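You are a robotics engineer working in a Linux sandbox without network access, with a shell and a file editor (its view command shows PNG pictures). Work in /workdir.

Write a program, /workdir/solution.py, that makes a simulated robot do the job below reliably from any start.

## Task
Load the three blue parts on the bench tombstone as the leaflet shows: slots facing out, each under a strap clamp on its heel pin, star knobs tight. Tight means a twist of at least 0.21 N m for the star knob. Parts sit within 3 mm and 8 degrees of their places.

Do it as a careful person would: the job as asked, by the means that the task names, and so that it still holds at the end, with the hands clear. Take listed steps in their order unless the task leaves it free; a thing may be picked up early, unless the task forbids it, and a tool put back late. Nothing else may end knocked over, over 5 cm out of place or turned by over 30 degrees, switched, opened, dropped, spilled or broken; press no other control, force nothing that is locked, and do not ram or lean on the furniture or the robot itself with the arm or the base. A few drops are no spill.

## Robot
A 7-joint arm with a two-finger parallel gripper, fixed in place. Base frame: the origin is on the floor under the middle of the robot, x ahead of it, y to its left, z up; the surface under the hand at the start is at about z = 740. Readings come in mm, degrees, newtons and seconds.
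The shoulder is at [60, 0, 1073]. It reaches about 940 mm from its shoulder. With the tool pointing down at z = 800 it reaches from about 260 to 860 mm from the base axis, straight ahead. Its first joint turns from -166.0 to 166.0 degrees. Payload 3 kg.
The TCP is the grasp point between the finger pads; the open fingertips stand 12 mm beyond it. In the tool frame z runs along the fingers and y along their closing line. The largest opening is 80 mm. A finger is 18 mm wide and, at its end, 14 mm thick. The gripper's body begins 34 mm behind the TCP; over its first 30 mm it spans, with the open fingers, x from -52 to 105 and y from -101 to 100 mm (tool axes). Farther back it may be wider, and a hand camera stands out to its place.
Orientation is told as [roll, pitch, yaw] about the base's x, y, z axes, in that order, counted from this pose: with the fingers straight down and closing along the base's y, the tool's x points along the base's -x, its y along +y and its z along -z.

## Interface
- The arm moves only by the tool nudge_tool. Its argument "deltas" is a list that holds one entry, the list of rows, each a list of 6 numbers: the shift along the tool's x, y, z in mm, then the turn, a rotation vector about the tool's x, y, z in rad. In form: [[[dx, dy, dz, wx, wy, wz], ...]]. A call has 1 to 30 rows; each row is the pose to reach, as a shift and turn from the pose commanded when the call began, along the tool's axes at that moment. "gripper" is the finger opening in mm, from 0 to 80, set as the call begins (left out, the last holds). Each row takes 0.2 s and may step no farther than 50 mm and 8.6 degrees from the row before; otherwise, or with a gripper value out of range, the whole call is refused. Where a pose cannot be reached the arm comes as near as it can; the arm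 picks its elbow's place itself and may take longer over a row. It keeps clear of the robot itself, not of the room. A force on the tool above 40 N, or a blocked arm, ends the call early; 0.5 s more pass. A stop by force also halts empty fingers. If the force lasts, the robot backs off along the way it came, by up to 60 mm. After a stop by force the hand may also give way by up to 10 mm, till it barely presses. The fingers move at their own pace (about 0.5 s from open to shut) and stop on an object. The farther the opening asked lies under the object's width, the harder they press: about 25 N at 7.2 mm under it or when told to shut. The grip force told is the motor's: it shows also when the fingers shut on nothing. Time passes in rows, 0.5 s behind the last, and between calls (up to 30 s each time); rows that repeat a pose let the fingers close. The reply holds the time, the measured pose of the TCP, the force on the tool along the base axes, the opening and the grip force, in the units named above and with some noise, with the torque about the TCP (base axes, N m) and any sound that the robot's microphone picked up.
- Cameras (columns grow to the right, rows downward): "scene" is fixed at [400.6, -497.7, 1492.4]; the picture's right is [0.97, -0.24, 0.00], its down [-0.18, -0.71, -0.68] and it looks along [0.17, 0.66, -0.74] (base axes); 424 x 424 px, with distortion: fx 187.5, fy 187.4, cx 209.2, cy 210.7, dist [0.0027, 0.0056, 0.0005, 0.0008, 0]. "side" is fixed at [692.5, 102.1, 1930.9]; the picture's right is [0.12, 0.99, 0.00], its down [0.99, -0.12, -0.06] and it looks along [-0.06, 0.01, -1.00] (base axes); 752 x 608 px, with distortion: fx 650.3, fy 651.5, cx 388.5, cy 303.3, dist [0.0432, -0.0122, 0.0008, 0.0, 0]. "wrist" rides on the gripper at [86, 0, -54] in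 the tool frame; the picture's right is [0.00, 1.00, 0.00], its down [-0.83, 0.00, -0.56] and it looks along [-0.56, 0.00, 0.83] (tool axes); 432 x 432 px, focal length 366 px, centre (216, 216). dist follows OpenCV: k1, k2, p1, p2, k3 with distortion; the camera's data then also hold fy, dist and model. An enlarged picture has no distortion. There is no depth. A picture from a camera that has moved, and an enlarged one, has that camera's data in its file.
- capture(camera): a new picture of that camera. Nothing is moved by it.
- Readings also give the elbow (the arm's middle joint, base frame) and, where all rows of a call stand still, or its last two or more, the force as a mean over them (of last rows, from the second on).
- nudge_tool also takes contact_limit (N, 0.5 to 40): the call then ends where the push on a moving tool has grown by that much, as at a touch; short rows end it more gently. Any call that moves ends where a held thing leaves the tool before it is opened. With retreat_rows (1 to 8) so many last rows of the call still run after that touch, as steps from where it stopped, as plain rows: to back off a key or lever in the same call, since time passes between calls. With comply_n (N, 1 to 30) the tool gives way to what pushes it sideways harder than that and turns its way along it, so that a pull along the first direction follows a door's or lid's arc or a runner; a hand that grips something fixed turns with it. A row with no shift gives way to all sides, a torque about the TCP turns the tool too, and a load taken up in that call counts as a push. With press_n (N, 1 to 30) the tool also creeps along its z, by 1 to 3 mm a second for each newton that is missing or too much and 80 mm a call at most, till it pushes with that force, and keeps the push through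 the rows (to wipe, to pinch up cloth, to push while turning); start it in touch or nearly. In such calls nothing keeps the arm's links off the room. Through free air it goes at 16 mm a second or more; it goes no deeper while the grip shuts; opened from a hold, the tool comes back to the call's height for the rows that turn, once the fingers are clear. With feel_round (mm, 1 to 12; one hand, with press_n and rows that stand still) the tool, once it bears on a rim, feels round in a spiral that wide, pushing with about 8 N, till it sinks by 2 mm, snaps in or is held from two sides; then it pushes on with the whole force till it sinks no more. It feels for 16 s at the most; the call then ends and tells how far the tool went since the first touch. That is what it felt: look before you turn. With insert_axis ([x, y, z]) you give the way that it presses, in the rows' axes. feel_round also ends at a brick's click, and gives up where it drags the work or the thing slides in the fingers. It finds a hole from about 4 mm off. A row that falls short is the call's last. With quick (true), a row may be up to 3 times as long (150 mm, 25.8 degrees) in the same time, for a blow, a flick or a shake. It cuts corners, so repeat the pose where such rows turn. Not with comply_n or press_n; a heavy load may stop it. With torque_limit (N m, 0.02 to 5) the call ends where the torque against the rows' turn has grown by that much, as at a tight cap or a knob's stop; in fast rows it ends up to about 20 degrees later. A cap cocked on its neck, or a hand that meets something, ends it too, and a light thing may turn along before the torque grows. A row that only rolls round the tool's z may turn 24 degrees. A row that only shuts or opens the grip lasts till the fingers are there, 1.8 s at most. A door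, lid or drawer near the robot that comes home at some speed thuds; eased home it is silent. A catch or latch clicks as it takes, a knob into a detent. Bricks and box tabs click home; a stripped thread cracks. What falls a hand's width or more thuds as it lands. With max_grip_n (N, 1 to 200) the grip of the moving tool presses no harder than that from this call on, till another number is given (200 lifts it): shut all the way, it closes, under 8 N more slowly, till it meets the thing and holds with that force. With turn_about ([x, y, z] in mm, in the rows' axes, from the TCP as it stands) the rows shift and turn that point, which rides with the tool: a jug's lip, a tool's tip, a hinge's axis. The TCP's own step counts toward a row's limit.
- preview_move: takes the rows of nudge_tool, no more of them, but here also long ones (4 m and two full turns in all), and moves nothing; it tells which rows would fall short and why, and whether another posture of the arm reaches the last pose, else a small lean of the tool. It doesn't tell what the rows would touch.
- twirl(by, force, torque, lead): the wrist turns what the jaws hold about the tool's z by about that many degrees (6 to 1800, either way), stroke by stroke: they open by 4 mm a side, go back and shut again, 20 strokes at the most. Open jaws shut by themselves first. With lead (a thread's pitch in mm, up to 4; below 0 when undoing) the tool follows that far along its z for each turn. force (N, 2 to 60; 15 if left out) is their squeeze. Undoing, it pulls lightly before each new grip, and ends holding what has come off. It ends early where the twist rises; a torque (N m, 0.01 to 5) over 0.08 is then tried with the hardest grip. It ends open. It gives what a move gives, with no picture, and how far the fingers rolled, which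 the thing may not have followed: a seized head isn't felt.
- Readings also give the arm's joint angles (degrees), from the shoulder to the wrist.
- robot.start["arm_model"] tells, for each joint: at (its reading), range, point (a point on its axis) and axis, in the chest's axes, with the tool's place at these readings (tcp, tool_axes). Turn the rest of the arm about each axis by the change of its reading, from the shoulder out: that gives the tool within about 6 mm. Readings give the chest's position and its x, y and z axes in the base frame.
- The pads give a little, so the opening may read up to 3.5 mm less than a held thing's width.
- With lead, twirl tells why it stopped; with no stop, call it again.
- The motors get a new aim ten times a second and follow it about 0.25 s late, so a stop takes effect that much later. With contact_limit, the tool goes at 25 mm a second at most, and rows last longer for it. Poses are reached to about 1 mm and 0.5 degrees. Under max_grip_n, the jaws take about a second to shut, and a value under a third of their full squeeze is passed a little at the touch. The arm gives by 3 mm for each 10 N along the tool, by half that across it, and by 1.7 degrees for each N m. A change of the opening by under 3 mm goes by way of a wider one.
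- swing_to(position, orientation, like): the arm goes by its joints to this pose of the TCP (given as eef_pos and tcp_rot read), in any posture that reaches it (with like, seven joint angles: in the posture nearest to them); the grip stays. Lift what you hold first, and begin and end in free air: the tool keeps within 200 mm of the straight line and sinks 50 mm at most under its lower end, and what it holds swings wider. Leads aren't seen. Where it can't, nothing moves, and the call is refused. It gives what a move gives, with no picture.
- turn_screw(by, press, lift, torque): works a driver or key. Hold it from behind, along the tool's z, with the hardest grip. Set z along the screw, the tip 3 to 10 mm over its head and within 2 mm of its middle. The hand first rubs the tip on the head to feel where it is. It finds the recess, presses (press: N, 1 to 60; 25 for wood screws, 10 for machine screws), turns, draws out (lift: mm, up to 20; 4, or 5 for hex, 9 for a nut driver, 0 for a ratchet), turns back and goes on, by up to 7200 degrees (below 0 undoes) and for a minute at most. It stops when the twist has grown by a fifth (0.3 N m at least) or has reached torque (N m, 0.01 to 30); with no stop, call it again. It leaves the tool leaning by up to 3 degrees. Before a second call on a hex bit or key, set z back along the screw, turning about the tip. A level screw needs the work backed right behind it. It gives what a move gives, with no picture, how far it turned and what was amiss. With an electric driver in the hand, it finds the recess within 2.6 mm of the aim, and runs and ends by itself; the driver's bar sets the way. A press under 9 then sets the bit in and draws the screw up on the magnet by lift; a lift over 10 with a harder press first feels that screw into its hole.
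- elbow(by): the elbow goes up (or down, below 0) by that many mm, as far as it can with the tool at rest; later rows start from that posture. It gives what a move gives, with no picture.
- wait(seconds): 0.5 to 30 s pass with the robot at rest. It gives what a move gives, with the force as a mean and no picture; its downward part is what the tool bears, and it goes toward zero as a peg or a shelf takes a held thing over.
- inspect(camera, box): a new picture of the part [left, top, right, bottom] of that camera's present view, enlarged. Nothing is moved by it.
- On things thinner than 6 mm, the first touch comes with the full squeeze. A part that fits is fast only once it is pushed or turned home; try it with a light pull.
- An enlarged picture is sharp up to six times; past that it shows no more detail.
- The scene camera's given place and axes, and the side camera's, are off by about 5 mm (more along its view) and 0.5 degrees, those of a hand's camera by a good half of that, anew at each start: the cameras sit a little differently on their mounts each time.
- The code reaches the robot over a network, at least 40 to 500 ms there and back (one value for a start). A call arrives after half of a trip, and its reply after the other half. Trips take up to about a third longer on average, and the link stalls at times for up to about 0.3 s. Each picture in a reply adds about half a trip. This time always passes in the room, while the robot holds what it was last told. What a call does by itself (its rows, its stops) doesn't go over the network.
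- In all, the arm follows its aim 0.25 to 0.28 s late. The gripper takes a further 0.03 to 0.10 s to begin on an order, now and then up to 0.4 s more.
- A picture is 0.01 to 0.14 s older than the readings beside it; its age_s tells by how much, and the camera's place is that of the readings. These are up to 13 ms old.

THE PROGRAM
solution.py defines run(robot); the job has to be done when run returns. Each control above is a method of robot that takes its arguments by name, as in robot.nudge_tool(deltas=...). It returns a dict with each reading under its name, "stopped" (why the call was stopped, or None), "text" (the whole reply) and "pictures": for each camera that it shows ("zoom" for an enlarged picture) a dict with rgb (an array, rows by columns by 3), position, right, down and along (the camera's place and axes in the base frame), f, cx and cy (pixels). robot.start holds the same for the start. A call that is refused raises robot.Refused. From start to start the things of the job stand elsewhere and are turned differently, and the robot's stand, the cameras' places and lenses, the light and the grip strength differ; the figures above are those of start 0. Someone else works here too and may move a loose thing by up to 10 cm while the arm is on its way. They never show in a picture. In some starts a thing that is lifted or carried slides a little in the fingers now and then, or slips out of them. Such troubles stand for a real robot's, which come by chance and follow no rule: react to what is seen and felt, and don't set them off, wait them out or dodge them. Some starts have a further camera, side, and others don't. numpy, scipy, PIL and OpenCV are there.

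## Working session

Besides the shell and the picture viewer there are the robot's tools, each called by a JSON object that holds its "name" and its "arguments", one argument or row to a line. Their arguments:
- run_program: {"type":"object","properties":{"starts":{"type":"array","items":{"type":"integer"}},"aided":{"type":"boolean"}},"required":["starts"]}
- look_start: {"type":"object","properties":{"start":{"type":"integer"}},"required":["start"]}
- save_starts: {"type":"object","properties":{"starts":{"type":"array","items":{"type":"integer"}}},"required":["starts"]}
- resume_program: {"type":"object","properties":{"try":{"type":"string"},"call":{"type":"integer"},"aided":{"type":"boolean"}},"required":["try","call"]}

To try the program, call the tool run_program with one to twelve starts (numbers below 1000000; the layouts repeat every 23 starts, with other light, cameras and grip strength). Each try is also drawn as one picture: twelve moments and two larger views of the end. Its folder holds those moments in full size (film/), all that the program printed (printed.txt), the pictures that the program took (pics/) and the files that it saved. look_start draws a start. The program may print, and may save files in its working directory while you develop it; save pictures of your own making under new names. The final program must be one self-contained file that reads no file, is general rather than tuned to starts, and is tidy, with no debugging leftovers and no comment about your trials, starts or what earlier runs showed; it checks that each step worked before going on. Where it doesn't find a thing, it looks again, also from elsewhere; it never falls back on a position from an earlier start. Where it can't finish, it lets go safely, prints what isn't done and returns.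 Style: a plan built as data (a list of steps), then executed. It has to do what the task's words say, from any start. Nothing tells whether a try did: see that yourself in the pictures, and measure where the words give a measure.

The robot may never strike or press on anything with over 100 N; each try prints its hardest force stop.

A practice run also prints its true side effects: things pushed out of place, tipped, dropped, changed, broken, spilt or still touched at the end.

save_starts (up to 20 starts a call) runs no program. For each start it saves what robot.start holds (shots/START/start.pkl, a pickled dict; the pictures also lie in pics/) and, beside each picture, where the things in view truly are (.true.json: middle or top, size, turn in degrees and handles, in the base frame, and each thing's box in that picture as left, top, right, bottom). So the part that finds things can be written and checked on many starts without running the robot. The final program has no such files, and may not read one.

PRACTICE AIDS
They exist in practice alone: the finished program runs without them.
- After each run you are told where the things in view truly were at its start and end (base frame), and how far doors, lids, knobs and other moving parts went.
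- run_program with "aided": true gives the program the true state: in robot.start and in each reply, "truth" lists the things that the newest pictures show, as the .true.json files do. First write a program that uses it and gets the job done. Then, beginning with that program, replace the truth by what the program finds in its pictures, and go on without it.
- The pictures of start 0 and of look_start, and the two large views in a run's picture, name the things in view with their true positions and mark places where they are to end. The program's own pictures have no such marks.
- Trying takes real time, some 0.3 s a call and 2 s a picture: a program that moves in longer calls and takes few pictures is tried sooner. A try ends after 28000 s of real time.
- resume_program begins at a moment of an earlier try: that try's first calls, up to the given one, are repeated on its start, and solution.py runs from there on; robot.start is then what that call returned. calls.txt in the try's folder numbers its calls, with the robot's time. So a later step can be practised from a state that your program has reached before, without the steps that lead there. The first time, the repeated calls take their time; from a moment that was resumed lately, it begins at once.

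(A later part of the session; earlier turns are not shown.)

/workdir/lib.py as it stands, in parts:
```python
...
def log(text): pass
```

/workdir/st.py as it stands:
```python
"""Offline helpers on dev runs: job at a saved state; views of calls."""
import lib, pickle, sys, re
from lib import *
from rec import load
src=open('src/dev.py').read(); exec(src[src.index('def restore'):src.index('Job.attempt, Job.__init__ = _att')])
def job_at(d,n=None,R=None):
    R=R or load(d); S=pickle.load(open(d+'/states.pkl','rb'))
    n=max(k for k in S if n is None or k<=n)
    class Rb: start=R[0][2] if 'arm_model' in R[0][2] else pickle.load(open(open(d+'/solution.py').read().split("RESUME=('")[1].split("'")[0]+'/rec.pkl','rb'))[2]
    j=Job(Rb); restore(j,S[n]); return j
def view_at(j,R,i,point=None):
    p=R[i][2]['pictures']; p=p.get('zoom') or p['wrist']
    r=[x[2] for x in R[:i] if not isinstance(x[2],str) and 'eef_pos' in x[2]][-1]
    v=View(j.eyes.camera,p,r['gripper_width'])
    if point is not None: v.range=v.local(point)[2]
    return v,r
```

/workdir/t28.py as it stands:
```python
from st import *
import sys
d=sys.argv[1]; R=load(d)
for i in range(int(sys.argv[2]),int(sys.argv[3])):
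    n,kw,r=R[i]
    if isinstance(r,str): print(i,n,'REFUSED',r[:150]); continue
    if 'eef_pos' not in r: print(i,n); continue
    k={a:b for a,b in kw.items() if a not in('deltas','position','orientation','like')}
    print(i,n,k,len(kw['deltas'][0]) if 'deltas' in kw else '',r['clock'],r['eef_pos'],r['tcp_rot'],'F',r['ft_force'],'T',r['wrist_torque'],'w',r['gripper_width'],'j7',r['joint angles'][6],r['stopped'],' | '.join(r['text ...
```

{"name": "run_program", "arguments": {
  "starts": [1,7,21,12]
}}

```text
start 1: the program ran to its end; ended at 2209 s after 1133 calls; force stops 0; side effects: ts knob1 on the floor; picture: runs/024_start1/film.png
truly, at the start (base frame, mm): blue part middle [879.0, 345.0, 792.0], turned 102.0 degrees; heel pin middle [850.0, -321.0, 757.0], turned 117.0 degrees; strap clamp middle [490.0, -83.0, 748.0], turned 6.0 degrees; blue part middle [616.0, 387.0, 804.0], turned -31.0 degrees; heel pin middle [600.0, -103.0, 757.0], turned -148.0 degrees; strap clamp middle [753.0, -315.0, 748.0], turned 7.0 degrees; blue part middle [707.0, 449.0, 804.0], turned 122.0 degrees; heel pin middle [539.0, 29.0, 757.0], turned -158.0 degrees; strap clamp middle [648.0, -216.0, 748.0], turned -116.0 degrees; star knob middle [744.0, -229.0, 750.0], turned -24.0 degrees; star knob middle [816.0, 96.0, 750.0], turned -130.0 degrees; star knob middle [567.0, -346.0, 750.0], turned -49.0 degrees
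truly, at the end (base frame, mm): blue part middle [686.0, 20.0, 850.0], turned -90.0 degrees; heel pin middle [746.0, 20.0, 889.0], turned -26.0 degrees; strap clamp middle [717.0, 20.0, 910.0], turned -90.0 degrees; blue part middle [685.0, 200.0, 850.0], turned -90.0 degrees; heel pin middle [746.0, 200.0, 889.0], turned -146.0 degrees; strap clamp middle [717.0, 110.0, 910.0], turned -90.0 degrees; blue part middle [685.0, 110.0, 850.0], turned -90.0 degrees; heel pin middle [746.0, 110.0, 889.0], turned -105.0 degrees; strap clamp middle [717.0, 200.0, 910.0], turned -89.0 degrees; star knob middle [716.0, 200.0, 936.0], turned -40.0 degrees; star knob middle [422.0, -1475.0, 16.0], turned -169.0 degrees; star knob middle [716.0, 110.0, 928.0], turned 79.0 degrees
load strap clamp at the middle station: injected drop
load strap clamp at the middle station: injected drop
load star knob at the right station: injected drop
load star knob at the right station: no star knob is to be seen
load star knob at the right station: no star knob is to be seen
load star knob at the right station: no star knob is to be seen
load star knob at the right station: no star knob is to be seen
load star knob at the right station: no star knob is to be seen
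load star knob at the right station: no star knob is to be seen
load star knob at the right station: no star knob is to be seen
load star knob at the right station: no star knob is to be seen
load star knob at the right station: no star knob is to be seen
load star knob at the right station: no star knob is to be seen
load star knob at the right station: no star knob is to be seen
Not done: load star knob at the right station; inspect star knob

start 7: the program ran to its end; ended at 1927 s after 987 calls; force stops 0; side effects: ts heel1 on the floor; picture: runs/024_start7/film.png
truly, at the start (base frame, mm): blue part middle [680.0, 261.0, 804.0], turned -18.0 degrees; heel pin middle [613.0, -533.0, 757.0], turned 25.0 degrees; strap clamp middle [703.0, -390.0, 748.0], turned 47.0 degrees; blue part middle [518.0, 40.0, 792.0], turned -138.0 degrees; heel pin middle [810.0, -236.0, 757.0], turned -142.0 degrees; strap clamp middle [449.0, -177.0, 748.0], turned 22.0 degrees; blue part middle [805.0, 95.0, 792.0], turned 144.0 degrees; heel pin middle [675.0, -553.0, 757.0], turned -118.0 degrees; strap clamp middle [790.0, -465.0, 748.0], turned -83.0 degrees; star knob middle [539.0, -384.0, 750.0], turned 52.0 degrees; star knob middle [645.0, -480.0, 750.0], turned -78.0 degrees; star knob middle [802.0, -403.0, 750.0], turned 89.0 degrees
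truly, at the end (base frame, mm): blue part middle [635.0, 50.0, 850.0], turned -90.0 degrees; heel pin middle [696.0, -40.0, 889.0], turned -9.0 degrees; strap clamp middle [703.0, -390.0, 748.0], turned 47.0 degrees; blue part middle [636.0, -40.0, 850.0], turned -90.0 degrees; heel pin middle [-211.0, 100.0, 9.0], turned -55.0 degrees; strap clamp middle [449.0, -177.0, 748.0], turned 22.0 degrees; blue part middle [636.0, -130.0, 850.0], turned 89.0 degrees; heel pin middle [696.0, 50.0, 889.0], turned 3.0 degrees; strap clamp middle [790.0, -465.0, 748.0], turned -83.0 degrees; star knob middle [539.0, -384.0, 750.0], turned 52.0 degrees; star knob middle [645.0, -480.0, 750.0], turned -78.0 degrees; star knob middle [802.0, -403.0, 750.0], turned 89.0 degrees
load blue part at the middle station: the arm was stopped on its way (the held thing left the tool; the commanded pose is now the measured one)
load blue part at the right station: the blue part did not come up well
load heel pin at the left station: injected drop
load heel pin at the right station: injected drop
load heel pin at the right station: no heel pin is to be seen
load heel pin at the right station: no heel pin is to be seen
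load heel pin at the right station: no heel pin is to be seen
load heel pin at the right station: no heel pin is to be seen
load heel pin at the right station: no heel pin is to be seen
load heel pin at the right station: no heel pin is to be seen
load heel pin at the right station: no heel pin is to be seen
load heel pin at the right station: no heel pin is to be seen
load heel pin at the right station: no heel pin is to be seen
load heel pin at the right station: no heel pin is to be seen
load heel pin at the right station: no heel pin is to be seen
Not done: load heel pin at the right station; inspect heel pin; load strap clamp at the middle station; load strap clamp at the left station; load strap clamp at the right station; inspect strap clamp; load star knob at the middle station; tighten star knob at the middle station; load star knob at the left station; load star knob at the right station; inspect star knob

start 21: the program ran to its end; ended at 1870 s after 892 calls; force stops 0; side effects: none; picture: runs/024_start21/film.png
truly, at the start (base frame, mm): blue part middle [449.0, 446.0, 766.0], turned 18.0 degrees; heel pin middle [772.0, 149.0, 757.0], turned 117.0 degrees; strap clamp middle [652.0, -184.0, 748.0], turned 86.0 degrees; blue part middle [630.0, 361.0, 775.0], turned -162.0 degrees; heel pin middle [508.0, 2.0, 757.0], turned -5.0 degrees; strap clamp middle [449.0, -77.0, 748.0], turned 6.0 degrees; blue part middle [761.0, 398.0, 792.0], turned 93.0 degrees; heel pin middle [602.0, -135.0, 757.0], turned -6.0 degrees; strap clamp middle [628.0, -334.0, 748.0], turned 24.0 degrees; star knob middle [786.0, -52.0, 750.0], turned -180.0 degrees; star knob middle [805.0, -277.0, 750.0], turned -155.0 degrees; star knob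 middle [746.0, -128.0, 750.0], turned 118.0 degrees
truly, at the end (base frame, mm): blue part middle [585.0, 250.0, 850.0], turned 90.0 degrees; heel pin middle [646.0, 250.0, 889.0], turned 82.0 degrees; strap clamp middle [617.0, 250.0, 910.0], turned -90.0 degrees; blue part middle [585.0, 70.0, 850.0], turned 90.0 degrees; heel pin middle [646.0, 70.0, 889.0], turned -132.0 degrees; strap clamp middle [617.0, 69.0, 910.0], turned -90.0 degrees; blue part middle [585.0, 160.0, 850.0], turned -90.0 degrees; heel pin middle [646.0, 160.0, 889.0], turned 4.0 degrees; strap clamp middle [616.0, 160.0, 910.0], turned -90.0 degrees; star knob middle [616.0, 250.0, 936.0], turned -100.0 degrees; star knob middle [616.0, 160.0, 928.0], turned -43.0 degrees; star knob middle [616.0, 70.0, 936.0], turned 20.0 degrees
load blue part at the left station: the blue part is not where it was
load blue part at the left station: injected drop
load blue part at the right station: injected drop
load heel pin at the right station: injected drop
load star knob at the middle station: injected drop
load star knob at the middle station: injected drop
load star knob at the left station: injected drop
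load star knob at the right station: injected drop
The tombstone is loaded and the knobs are tight.

start 12: the program ran to its end; ended at 2411 s after 979 calls; force stops 0; side effects: ts part2 was dropped, not set down; ts clamp2 was dropped, not set down; picture: runs/024_start12/film.png
truly, at the start (base frame, mm): blue part middle [663.0, -281.0, 792.0], turned 143.0 degrees; heel pin middle [412.0, -278.0, 749.0], turned 18.0 degrees; strap clamp middle [220.0, -687.0, 748.0], turned 131.0 degrees; blue part middle [565.0, -145.0, 792.0], turned 6.0 degrees; heel pin middle [97.0, -765.0, 757.0], turned -166.0 degrees; strap clamp middle [319.0, -292.0, 748.0], turned 167.0 degrees; blue part middle [811.0, -281.0, 804.0], turned -92.0 degrees; heel pin middle [207.0, -593.0, 757.0], turned 147.0 degrees; strap clamp middle [537.0, -578.0, 748.0], turned 105.0 degrees; star knob middle [329.0, -812.0, 750.0], turned -141.0 degrees; star knob middle [174.0, -767.0, 750.0], turned 127.0 degrees; star knob middle [335.0, -647.0, 750.0], turned -159.0 degrees
truly, at the end (base frame, mm): blue part middle [556.0, -343.0, 850.0], turned -135.0 degrees; heel pin middle [471.0, -514.0, 889.0], turned 119.0 degrees; strap clamp middle [578.0, -366.0, 910.0], turned -135.0 degrees; blue part middle [492.0, -407.0, 850.0], turned -135.0 degrees; heel pin middle [535.0, -450.0, 889.0], turned -21.0 degrees; strap clamp middle [514.0, -429.0, 910.0], turned -135.0 degrees; blue part middle [428.0, -471.0, 850.0], turned 45.0 degrees; heel pin middle [598.0, -386.0, 889.0], turned -168.0 degrees; strap clamp middle [450.0, -493.0, 910.0], turned -135.0 degrees; star knob middle [450.0, -492.0, 936.0], turned -85.0 degrees; star knob middle [513.0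, -429.0, 928.0], turned -38.0 degrees; star knob middle [577.0, -365.0, 936.0], turned -145.0 degrees
load blue part at the left station: injected drop
load blue part at the right station: injected drop
clear: injected drop
clear: the fingertips did not meet the top of the strap clamp
clear: the fingertips did not meet the top of the strap clamp
clear: the fingertips did not meet the top of the strap clamp
clear: the fingertips did not meet the top of the strap clamp
clear: the fingertips did not meet the top of the strap clamp
clear: the fingertips did not meet the top of the strap clamp
clear: the fingertips did not meet the top of the strap clamp
clear: the fingertips did not meet the top of the strap clamp
clear: the fingertips did not meet the top of the strap clamp
load strap clamp at the right station: injected drop
load strap clamp at the right station: injected drop
load strap clamp at the right station: the fingers did not shut well on the strap clamp
load strap clamp at the right station: injected drop
load strap clamp at the right station: the fingers did not shut well on the strap clamp
load strap clamp at the right station: injected drop
The tombstone is loaded and the knobs are tight.
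```

```bash
cd /workdir; cat > lg.sh <<'E'
#!/bin/bash
# condensed log
grep -v "^  firm\|^  slid\|entry off\|^  gripped" runs/$1/log.txt | sed 's/  */ /g; s/\[ /[/g' | awk '/^ \[call/{printf " %s",$0; next}{printf "\n%s",$0}' | cut -c1-${2:-170}
E
chmod +x lg.sh; ./lg.sh 024_start12 | grep -v "^ confirm\|^ left" | head -120
```

```text
survey (0 s)  [call 0]
bench [502.2 -417.4 740.6] -45.0 share 0.90 leaflet 0.64
survey part [662 -281 794] 0 | part [565 -145 792] 0 | part [810 -280 804] 0 | pin [412 -278 749] 90 | pin [207 -593 757] 0 | pin [97 -765 757] 0 | lamp [537 -578 748] 0 
load blue part at the middle station (48 s)  [call 30]
 blue part at [565. -145.1 792. ] cost 0.6 lean 8 grasp [0. 0. 18.]
load blue part at the left station (130 s)  [call 54]
 blue part at [811.1 -280.5 804. ] cost 0.9 lean 7 grasp [0. 0. 9.]
 INJECTED DROP
!! load blue part at the left station: injected drop
load blue part at the left station (170 s)  [call 73]
 blue part 0.0 0.85 [0.2 -0.1 -0.8] -0.2
survey part [663 -280 792] 0 | pin [412 -278 749] 90 | pin [207 -593 757] 0 | pin [97 -765 757] 0 | lamp [536 -578 748] 0 | lamp [221 -687 748] 0 | lamp [320 -293 748] 0 
load blue part at the left station (217 s)  [call 101]
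 blue part at [662.5 -280.8 792.1] cost 1.2 lean 15 grasp [0. 0. 18.]
load blue part at the right station (276 s)  [call 126]
 blue part at [926.5 -295.7 754. ] cost 8.1 lean 30 grasp [-3.5 0. 97. ]
 INJECTED DROP
!! load blue part at the right station: injected drop
load blue part at the right station (320 s)  [call 146]
 blue part 0.0 0.84 [0.2 -0.2 -0.8] -0.2
 blue part 90.0 0.83 [0.3 0.1 -0.7] 0.0
survey pin [412 -279 749] 90 | pin [207 -593 757] 0 | pin [97 -765 757] 0 | lamp [536 -578 748] 0 | lamp [221 -687 748] 0 | lamp [319 -293 748] 0 | knob [335 -647 751] 0 
load blue part at the right station (366 s)  [call 173]
 blue part at [912.7 -279.3 754. ] cost 8.3 lean 23 grasp [-3.7 0. 96.5]
 staging at [7. -517. 741.]
load blue part at the right station (419 s)  [call 196]
 blue part at [8. -517.2 792. ] cost 0.6 lean 8 grasp [0. 0. 18.]
inspect blue part (472 s)  [call 220]
 blue part 0.0 0.84 [0. -0.1 -0.8] -0.1
 blue part 90.0 0.85 [0.1 0.4 -0.8] 0.0
 blue part -90.0 0.86 [0. 0.1 -0.7] -0.1
clear (493 s)  [call 229]
 clearing strap clamp
 dragging strap clamp by [1. -21. 0.]
clear (540 s)  [call 244]
 clearing strap clamp
 strap clamp at [534.3 -598.3 748. ] cost 30.3 lean 0 grasp [-10. 0. 14.5]
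 INJECTED DROP
!! clear: injected drop
clear (583 s)  [call 261]
 blue part 0.0 0.83 [-0. -0.2 -0.7] -0.2
 blue part 90.0 0.83 [0.1 -0. -0.7] 0.1
 blue part -90.0 0.85 [0. 0.1 -0.6] -0.4
survey pin [412 -279 749] 90 | pin [207 -593 757] 0 | pin [97 -765 757] 0 | lamp [221 -687 748] 0 | lamp [319 -292 748] 0 | knob [335 -647 751] 0 | knob [174 -767 751] 0 
clear (630 s)  [call 289]
 clearing strap clamp
 dragging strap clamp by [23. 9. 0.]
!! clear: the fingertips did not meet the top of the strap clamp
clear (665 s)  [call 299]
clear (669 s)  [call 301]
 clearing strap clamp
 dragging strap clamp by [21. 18. 0.]
!! clear: the fingertips did not meet the top of the strap clamp
clear (706 s)  [call 312]
clear (709 s)  [call 314]
 clearing strap clamp
 dragging strap clamp by [21. 18. 0.]
!! clear: the fingertips did not meet the top of the strap clamp
clear (744 s)  [call 325]
clear (748 s)  [call 327]
 clearing strap clamp
 dragging strap clamp by [21. 18. 0.]
!! clear: the fingertips did not meet the top of the strap clamp
clear (783 s)  [call 338]
clear (786 s)  [call 340]
 clearing strap clamp
 dragging strap clamp by [21. 18. 0.]
!! clear: the fingertips did not meet the top of the strap clamp
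clear (821 s)  [call 351]
clear (825 s)  [call 353]
 clearing strap clamp
 dragging strap clamp by [21. 18. 0.]
!! clear: the fingertips did not meet the top of the strap clamp
clear (859 s)  [call 364]
clear (863 s)  [call 366]
 clearing strap clamp
 dragging strap clamp by [25. 4. 0.]
!! clear: the fingertips did not meet the top of the strap clamp
clear (898 s)  [call 378]
clear (902 s)  [call 380]
 clearing strap clamp
 dragging strap clamp by [25. 4. 0.]
!! clear: the fingertips did not meet the top of the strap clamp
clear (940 s)  [call 392]
clear (943 s)  [call 394]
 clearing strap clamp
 dragging strap clamp by [21. 18. 0.]
!! clear: the fingertips did not meet the top of the strap clamp
clear (979 s)  [call 405]
clear (983 s)  [call 407]
 clearing strap clamp
 dragging strap clamp by [25. 4. 0.]
clear (1031 s)  [call 423]
 clearing strap clamp
 strap clamp at [599.4 -547. 748.1] cost 44.7 lean 0 grasp [2. 0. -1.5]
 staging at [7. -517. 757.]
clear (1093 s)  [call 445]
load heel pin at the middle station (1093 s)  [call 445]
 heel pin at [96.4 -764.9 757. ] cost 1.0 lean 0 grasp [-0. 0. 32.]
 in hand: not in sight
load heel pin at the left station (1158 s)  [call 464]
 heel pin at [206.7 -593.2 757. ] cost 1.0 lean 0 grasp [-0. 0. 32.]
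 felt: left 0.2 off [-0.8 0.1 -1.8] stopped in row 3: it sank and bears again, or is held from two sides; the commanded pose is now the measured one
load heel pin at the right station (1208 s)  [call 485]
 heel pin at [411.8 -277.8 748.9] cost 10.0 lean 0 grasp [-4.5 0. 25. ]
 staging at [558. 69. 750.]
load heel pin at the right station (1267 s)  [call 510]
 heel pin at [572.8 78.2 748.9] cost 5.9 lean 45 grasp [-7.5 0. 27. ]
 felt: left 3.6 off [0.3 1.7 -3.4] stopped in row 3: it sank and bears again, or is held from two sides; the commanded pose is now the measured one
inspect heel pin (1323 s)  [call 533]
 blue part 0.0 0.82 [0.1 -0.2 -0.7] -0.1
 blue part 90.0 0.83 [0.2 0.2 -0.7] 0.1
 blue part -90.0 0.84 [0.1 -0.1 -0.5] -0.0
 heel pin 0.0 0.92 [0.2 0.1 0.2] 6.4
 heel pin 90.0 0.89 [-0.3 0.1 0.2] -1.0
 heel pin -90.0 0.82 [0.3 0.2 0.8] -3.9
load strap clamp at the middle station (1342 s)  [call 542]
 strap clamp at [319.6 -292.4 748. ] cost 0.8 lean 0 grasp [2. 0. 14.5]
load strap clamp at the left station (1392 s)  [call 564]
```

```bash
cd /workdir; export OMP_NUM_THREADS=1 OPENBLAS_NUM_THREADS=1; ./lg.sh 024_start12 | grep -v "^ confirm\|^ left\|^ blue part -\?[09]\|^ heel pin -\?[09]\|^ strap clamp -\?[09]" | sed -n '103,175p' | cut -c1-200; python3 t28.py runs/024_start12 295 300 | cut -c1-260;  python3 t28.py runs/024_start12 308 313 | cut -c1-260
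```

```text
load strap clamp at the middle station (1342 s)  [call 542]
 strap clamp at [319.6 -292.4 748. ] cost 0.8 lean 0 grasp [2. 0. 14.5]
load strap clamp at the left station (1392 s)  [call 564]
 strap clamp at [220.3 -687.2 748. ] cost 0.8 lean 0 grasp [2. 0. 14.5]
load strap clamp at the right station (1442 s)  [call 586]
 strap clamp at [7.4 -516.7 748. ] cost 9.2 lean 30 grasp [-2.7 0. -0.2]
 INJECTED DROP
!! load strap clamp at the right station: injected drop
load strap clamp at the right station (1478 s)  [call 603]
survey knob [335 -647 751] 0 | knob [174 -767 751] 0 | knob [329 -812 751] 0 | lamp [86 -500 748] 0
load strap clamp at the right station (1524 s)  [call 630]
 strap clamp at [85.8 -499.3 748. ] cost 0.8 lean 0 grasp [2. 0. 14.5]
 INJECTED DROP
!! load strap clamp at the right station: injected drop
load strap clamp at the right station (1558 s)  [call 645]
survey knob [335 -647 751] 0 | knob [173 -767 751] 0 | knob [329 -812 751] 0 | lamp [2 -487 753] 90
load strap clamp at the right station (1603 s)  [call 672]
 strap clamp at [1.9 -486.9 752.7] cost 8.3 lean 30 grasp [-0. 3.5 8. ]
!! load strap clamp at the right station: the fingers did not shut well on the strap clamp
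load strap clamp at the right station (1638 s)  [call 684]
load strap clamp at the right station (1641 s)  [call 686]
 strap clamp at [-0.9 -486.9 752.7] cost 8.6 lean 30 grasp [-12. 3.5 8. ]
 in hand: not in sight
 staging at [15. -517. 782.]
load strap clamp at the right station (1689 s)  [call 705]
 strap clamp at [15.1 -517.8 780.8] cost 2.3 lean 60 grasp [2. 0. 8.]
 INJECTED DROP
!! load strap clamp at the right station: injected drop
load strap clamp at the right station (1723 s)  [call 720]
survey knob [335 -647 751] 0 | knob [174 -767 751] 0 | knob [329 -812 751] 0 | lamp [16 -612 753] 90
load strap clamp at the right station (1769 s)  [call 747]
 strap clamp at [15.8 -611.5 752.7] cost 8.3 lean 30 grasp [-0. 3.5 8. ]
!! load strap clamp at the right station: the fingers did not shut well on the strap clamp
load strap clamp at the right station (1808 s)  [call 760]
load strap clamp at the right station (1812 s)  [call 762]
 strap clamp at [14. -611.6 752.7] cost 8.6 lean 30 grasp [-12. 3.5 8. ]
 staging at [11. -510. 782.]
load strap clamp at the right station (1860 s)  [call 781]
 strap clamp at [8.1 -509.8 774.2] cost 2.3 lean 61 grasp [2. 0. 8.]
 INJECTED DROP
!! load strap clamp at the right station: injected drop
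load strap clamp at the right station (1894 s)  [call 796]
survey knob [335 -647 751] 0 | knob [174 -767 751] 0 | knob [329 -812 751] 0 | lamp [79 -575 748] 0
load strap clamp at the right station (1938 s)  [call 823]
 strap clamp at [78.9 -574.7 748. ] cost 0.8 lean 0 grasp [2. 0. 14.5]
inspect strap clamp (1990 s)  [call 845]
load star knob at the middle station (2010 s)  [call 854]
 star knob at [173.7 -767.2 750.5] cost 0.0 lean 0 grasp [0. 0. 15.5]
 pulled 0.0 from 940.9 [-0.9, 2.5, -6.6] None -67.2
tighten star knob at the middle station (2068 s)  [call 879]
 twirl [513.9 -428.4 939.5] 2143.8 [-9.3 26.1 -36.9 109.4 19.6 50.5 114.5] None 1130.0
 twirl [513.2 -428.8 936.1] 2218.8 [-17.5 24.4 -28. 109.4 14.9 49.8 62. ] the twist at the wrist rose to the torque asked for 902.0
 twists [0.62, 0.66] grip 37.3 j7 6.2
load star knob at the left station (2237 s)  [call 898]
 star knob at [334.8 -646.7 750.5] cost 0.0 lean 0 grasp [0. 0. 15.5]
 pulled 0.0 from 941.0 [1.2, -0.4, 0.4] stopped in row 10: the force on the tool changed by as much as was asked; the commanded pose now lies on the row's line, as far al
load star knob at the right station (2289 s)  [call 924]
 star knob at [328.6 -811.9 750.5] cost 4.3 lean 22 grasp [-1.1 -0.3 18.3]
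 staging at [7. -517. 741.]
load star knob at the right station (2342 s)  [call 944]
 star knob at [7.9 -517. 750.5] cost 0.0 lean 0 grasp [0. 0. 15.5]
 pulled 0.0 from 940.6 [3.2, -0.1, -4.1] None -46.5
inspect star knob (2385 s)  [call 967]
 star knob 0.0 0.74 [-0.2 -0.1 -8.3] 6.4
 star knob 90.0 0.88 [0.1 0.1 -1.3] 20.1
 star knob -90.0 0.89 [-0.1 0. -1.2] 19.8
withdraw (2404 s)  [call 976]
!! The tombstone is loaded and the knobs are tight.
295 swing_to {}  655.9 [576.6, -549.6, 878.3] [-0.1, -0.2, 144.9] F [0.4, 0.0, 0.1] T [-0.01, -0.01, 0.03] w 0.0 j7 -191.2 None 
296 nudge_tool {'contact_limit': 5.0} 10 660.7 [577.9, -549.7, 783.0] [-0.1, -0.2, 144.9] F [-0.3, -1.0, -0.6] T [-0.01, 0.0, 0.02] w 0.0 j7 -190.8 None 
297 inspect
298 swing_to {}  662.2 [576.5, -549.4, 781.8] [-0.1, -0.2, 145.4] F [0.2, 0.3, 0.0] T [0.0, 0.01, 0.03] w 0.0 j7 -191.4 None 
299 nudge_tool {'contact_limit': 5.0} 12 665.4 [576.8, -549.8, 764.5] [-0.1, -0.2, 145.4] F [0.6, 0.5, -0.7] T [0.01, -0.03, 0.03] w 0.0 j7 -191.3 None 
308 swing_to {}  695.4 [570.9, -544.3, 879.1] [-0.1, -7.2, 134.8] F [0.4, -0.8, -0.6] T [-0.03, 0.02, 0.01] w 0.0 j7 -181.0 None 
309 nudge_tool {'contact_limit': 5.0} 10 700.0 [570.4, -543.8, 783.5] [-0.1, -7.2, 134.8] F [-0.8, 0.0, -0.3] T [0.0, 0.02, -0.01] w 0.0 j7 -180.7 None 
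310 capture
311 swing_to {}  701.5 [572.2, -544.6, 783.8] [-0.1, -7.2, 135.3] F [0.4, 0.9, -0.4] T [-0.02, 0.0, -0.04] w 0.0 j7 -181.1 None 
312 nudge_tool {'contact_limit': 5.0} 13 705.7 [571.7, -544.5, 765.2] [-0.1, -7.1, 135.3] F [1.1, 0.8, 1.4] T [-0.03, 0.0, 0.05] w 0.0 j7 -181.1 None 
```

```bash
cd /workdir; for n in 1 7 21; do grep -h "twists\|twirl" runs/024_start$n/log.txt | cut -c1-260; done; grep -h "twists\|twirl" runs/024_start12/log.txt | cut -c1-260; cat v/d1.txt v/d2.txt | wc -l; cat v/d1.txt v/d2.txt | grep -c FAIL
```

```text
  twirl [715.2 110.  938.5] 869.2 [ 36.9  31.7 -31.4  99.4  19.2  53.7 118.8] None 1140.0
  twirl [716.2 110.3 935.3] 947.9 [  0.8  28.7   9.8  99.3  -5.6  52.3 -50.4] the twist at the wrist rose to the torque asked for 944.0
  twists [0.19, 0.16, 0.08, 0.21, 0.44, 0.45] grip 22.1 j7 7.8
  twirl [616.  160.2 938.9] 1274.5 [ 24.6  14.6  -8.6 120.6   2.4  44.4 105. ] None 1110.0
  twirl [615.8 160.1 935.8] 1353.5 [ -2.3  15.8  19.  120.1  -7.9  45.2 -96.8] the twist at the wrist rose to the torque asked for 959.0
  twists [0.36, 0.29, 0.19, 0.25, 0.27] grip 25.2 j7 5.6
  twirl [ 513.9 -428.4  939.5] 2143.8 [ -9.3  26.1 -36.9 109.4  19.6  50.5 114.5] None 1130.0
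  twirl [ 513.2 -428.8  936.1] 2218.8 [-17.5  24.4 -28.  109.4  14.9  49.8  62. ] the twist at the wrist rose to the torque asked for 902.0
  twists [0.62, 0.66] grip 37.3 j7 6.2
80
15
```

```bash
cd /workdir && ls && wc -l src/*
```

```text
P0.pkl
ba0.py
ba1.py
base.py
benches.pkl
build.py
ds.py
leaflets.pkl
lg.sh
lib.py
m1.py
m2.py
mont.py
p_probe.py
p_survey.py
pics
rec.py
replay.py
runs
shots
solution.py
src
st.py
start0
sub.py
t1.py
t10.py
t11.py
t12.py
t13.py
t14.py
t15.py
t16.py
t17.py
t18.py
t19.py
t2.py
t20.py
t21.py
t22.py
t23.py
t24.py
t25.py
t26.py
t27.py
t28.py
t3.py
t30.py
t31.py
t4.py
t5.py
t6.py
t7.py
t8.py
t9.py
tools.py
v
x1.py
x2.py
   50 src/dev.py
  220 src/s1_geometry.py
  142 src/s2_arm.py
  301 src/s3_camera.py
  325 src/s4_scene.py
  106 src/s5_pilot.py
  241 src/s6_planner.py
  132 src/s7_eyes.py
  379 src/s8_job.py
 1896 total
Rack, bar, table (x -380..440, y+-615) ARE fixed in the bench frame; only the leaflet varies (foot x 195..260, yaw +-10). Survey dataset for all 23 layouts: runs/011-015 (ds.py: rundir(n), views(dir), truth(n); benches.pkl = (bench, cam correction)); last 13 views = 5 calib + 8 overhead. Bench fit good to 0.3mm; accept guess if single-view fit share>0.6. Start tool pose varies (z>=1069, rot 0).
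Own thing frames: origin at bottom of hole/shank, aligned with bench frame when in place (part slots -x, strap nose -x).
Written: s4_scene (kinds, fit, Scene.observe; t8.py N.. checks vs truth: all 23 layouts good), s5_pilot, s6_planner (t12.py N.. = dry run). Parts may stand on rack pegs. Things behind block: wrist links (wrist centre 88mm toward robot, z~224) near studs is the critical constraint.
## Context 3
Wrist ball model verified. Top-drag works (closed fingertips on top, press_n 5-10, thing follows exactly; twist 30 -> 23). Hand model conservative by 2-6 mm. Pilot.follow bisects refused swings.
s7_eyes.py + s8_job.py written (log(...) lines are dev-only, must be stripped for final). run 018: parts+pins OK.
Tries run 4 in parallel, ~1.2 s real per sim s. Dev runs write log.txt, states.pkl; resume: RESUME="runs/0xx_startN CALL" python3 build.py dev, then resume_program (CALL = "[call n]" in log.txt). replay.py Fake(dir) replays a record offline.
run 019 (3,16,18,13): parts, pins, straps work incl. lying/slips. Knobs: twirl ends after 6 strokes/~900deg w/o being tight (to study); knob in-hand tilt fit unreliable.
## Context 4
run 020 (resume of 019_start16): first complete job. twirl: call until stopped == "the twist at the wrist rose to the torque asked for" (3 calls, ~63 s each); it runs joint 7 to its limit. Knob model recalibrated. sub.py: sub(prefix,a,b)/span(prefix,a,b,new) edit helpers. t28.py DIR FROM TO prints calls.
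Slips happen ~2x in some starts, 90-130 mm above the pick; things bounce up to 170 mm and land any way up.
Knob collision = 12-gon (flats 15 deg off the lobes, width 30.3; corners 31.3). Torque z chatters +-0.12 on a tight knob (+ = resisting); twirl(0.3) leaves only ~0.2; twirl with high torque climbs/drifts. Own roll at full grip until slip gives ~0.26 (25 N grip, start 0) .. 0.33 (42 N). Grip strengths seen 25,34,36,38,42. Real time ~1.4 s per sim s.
```

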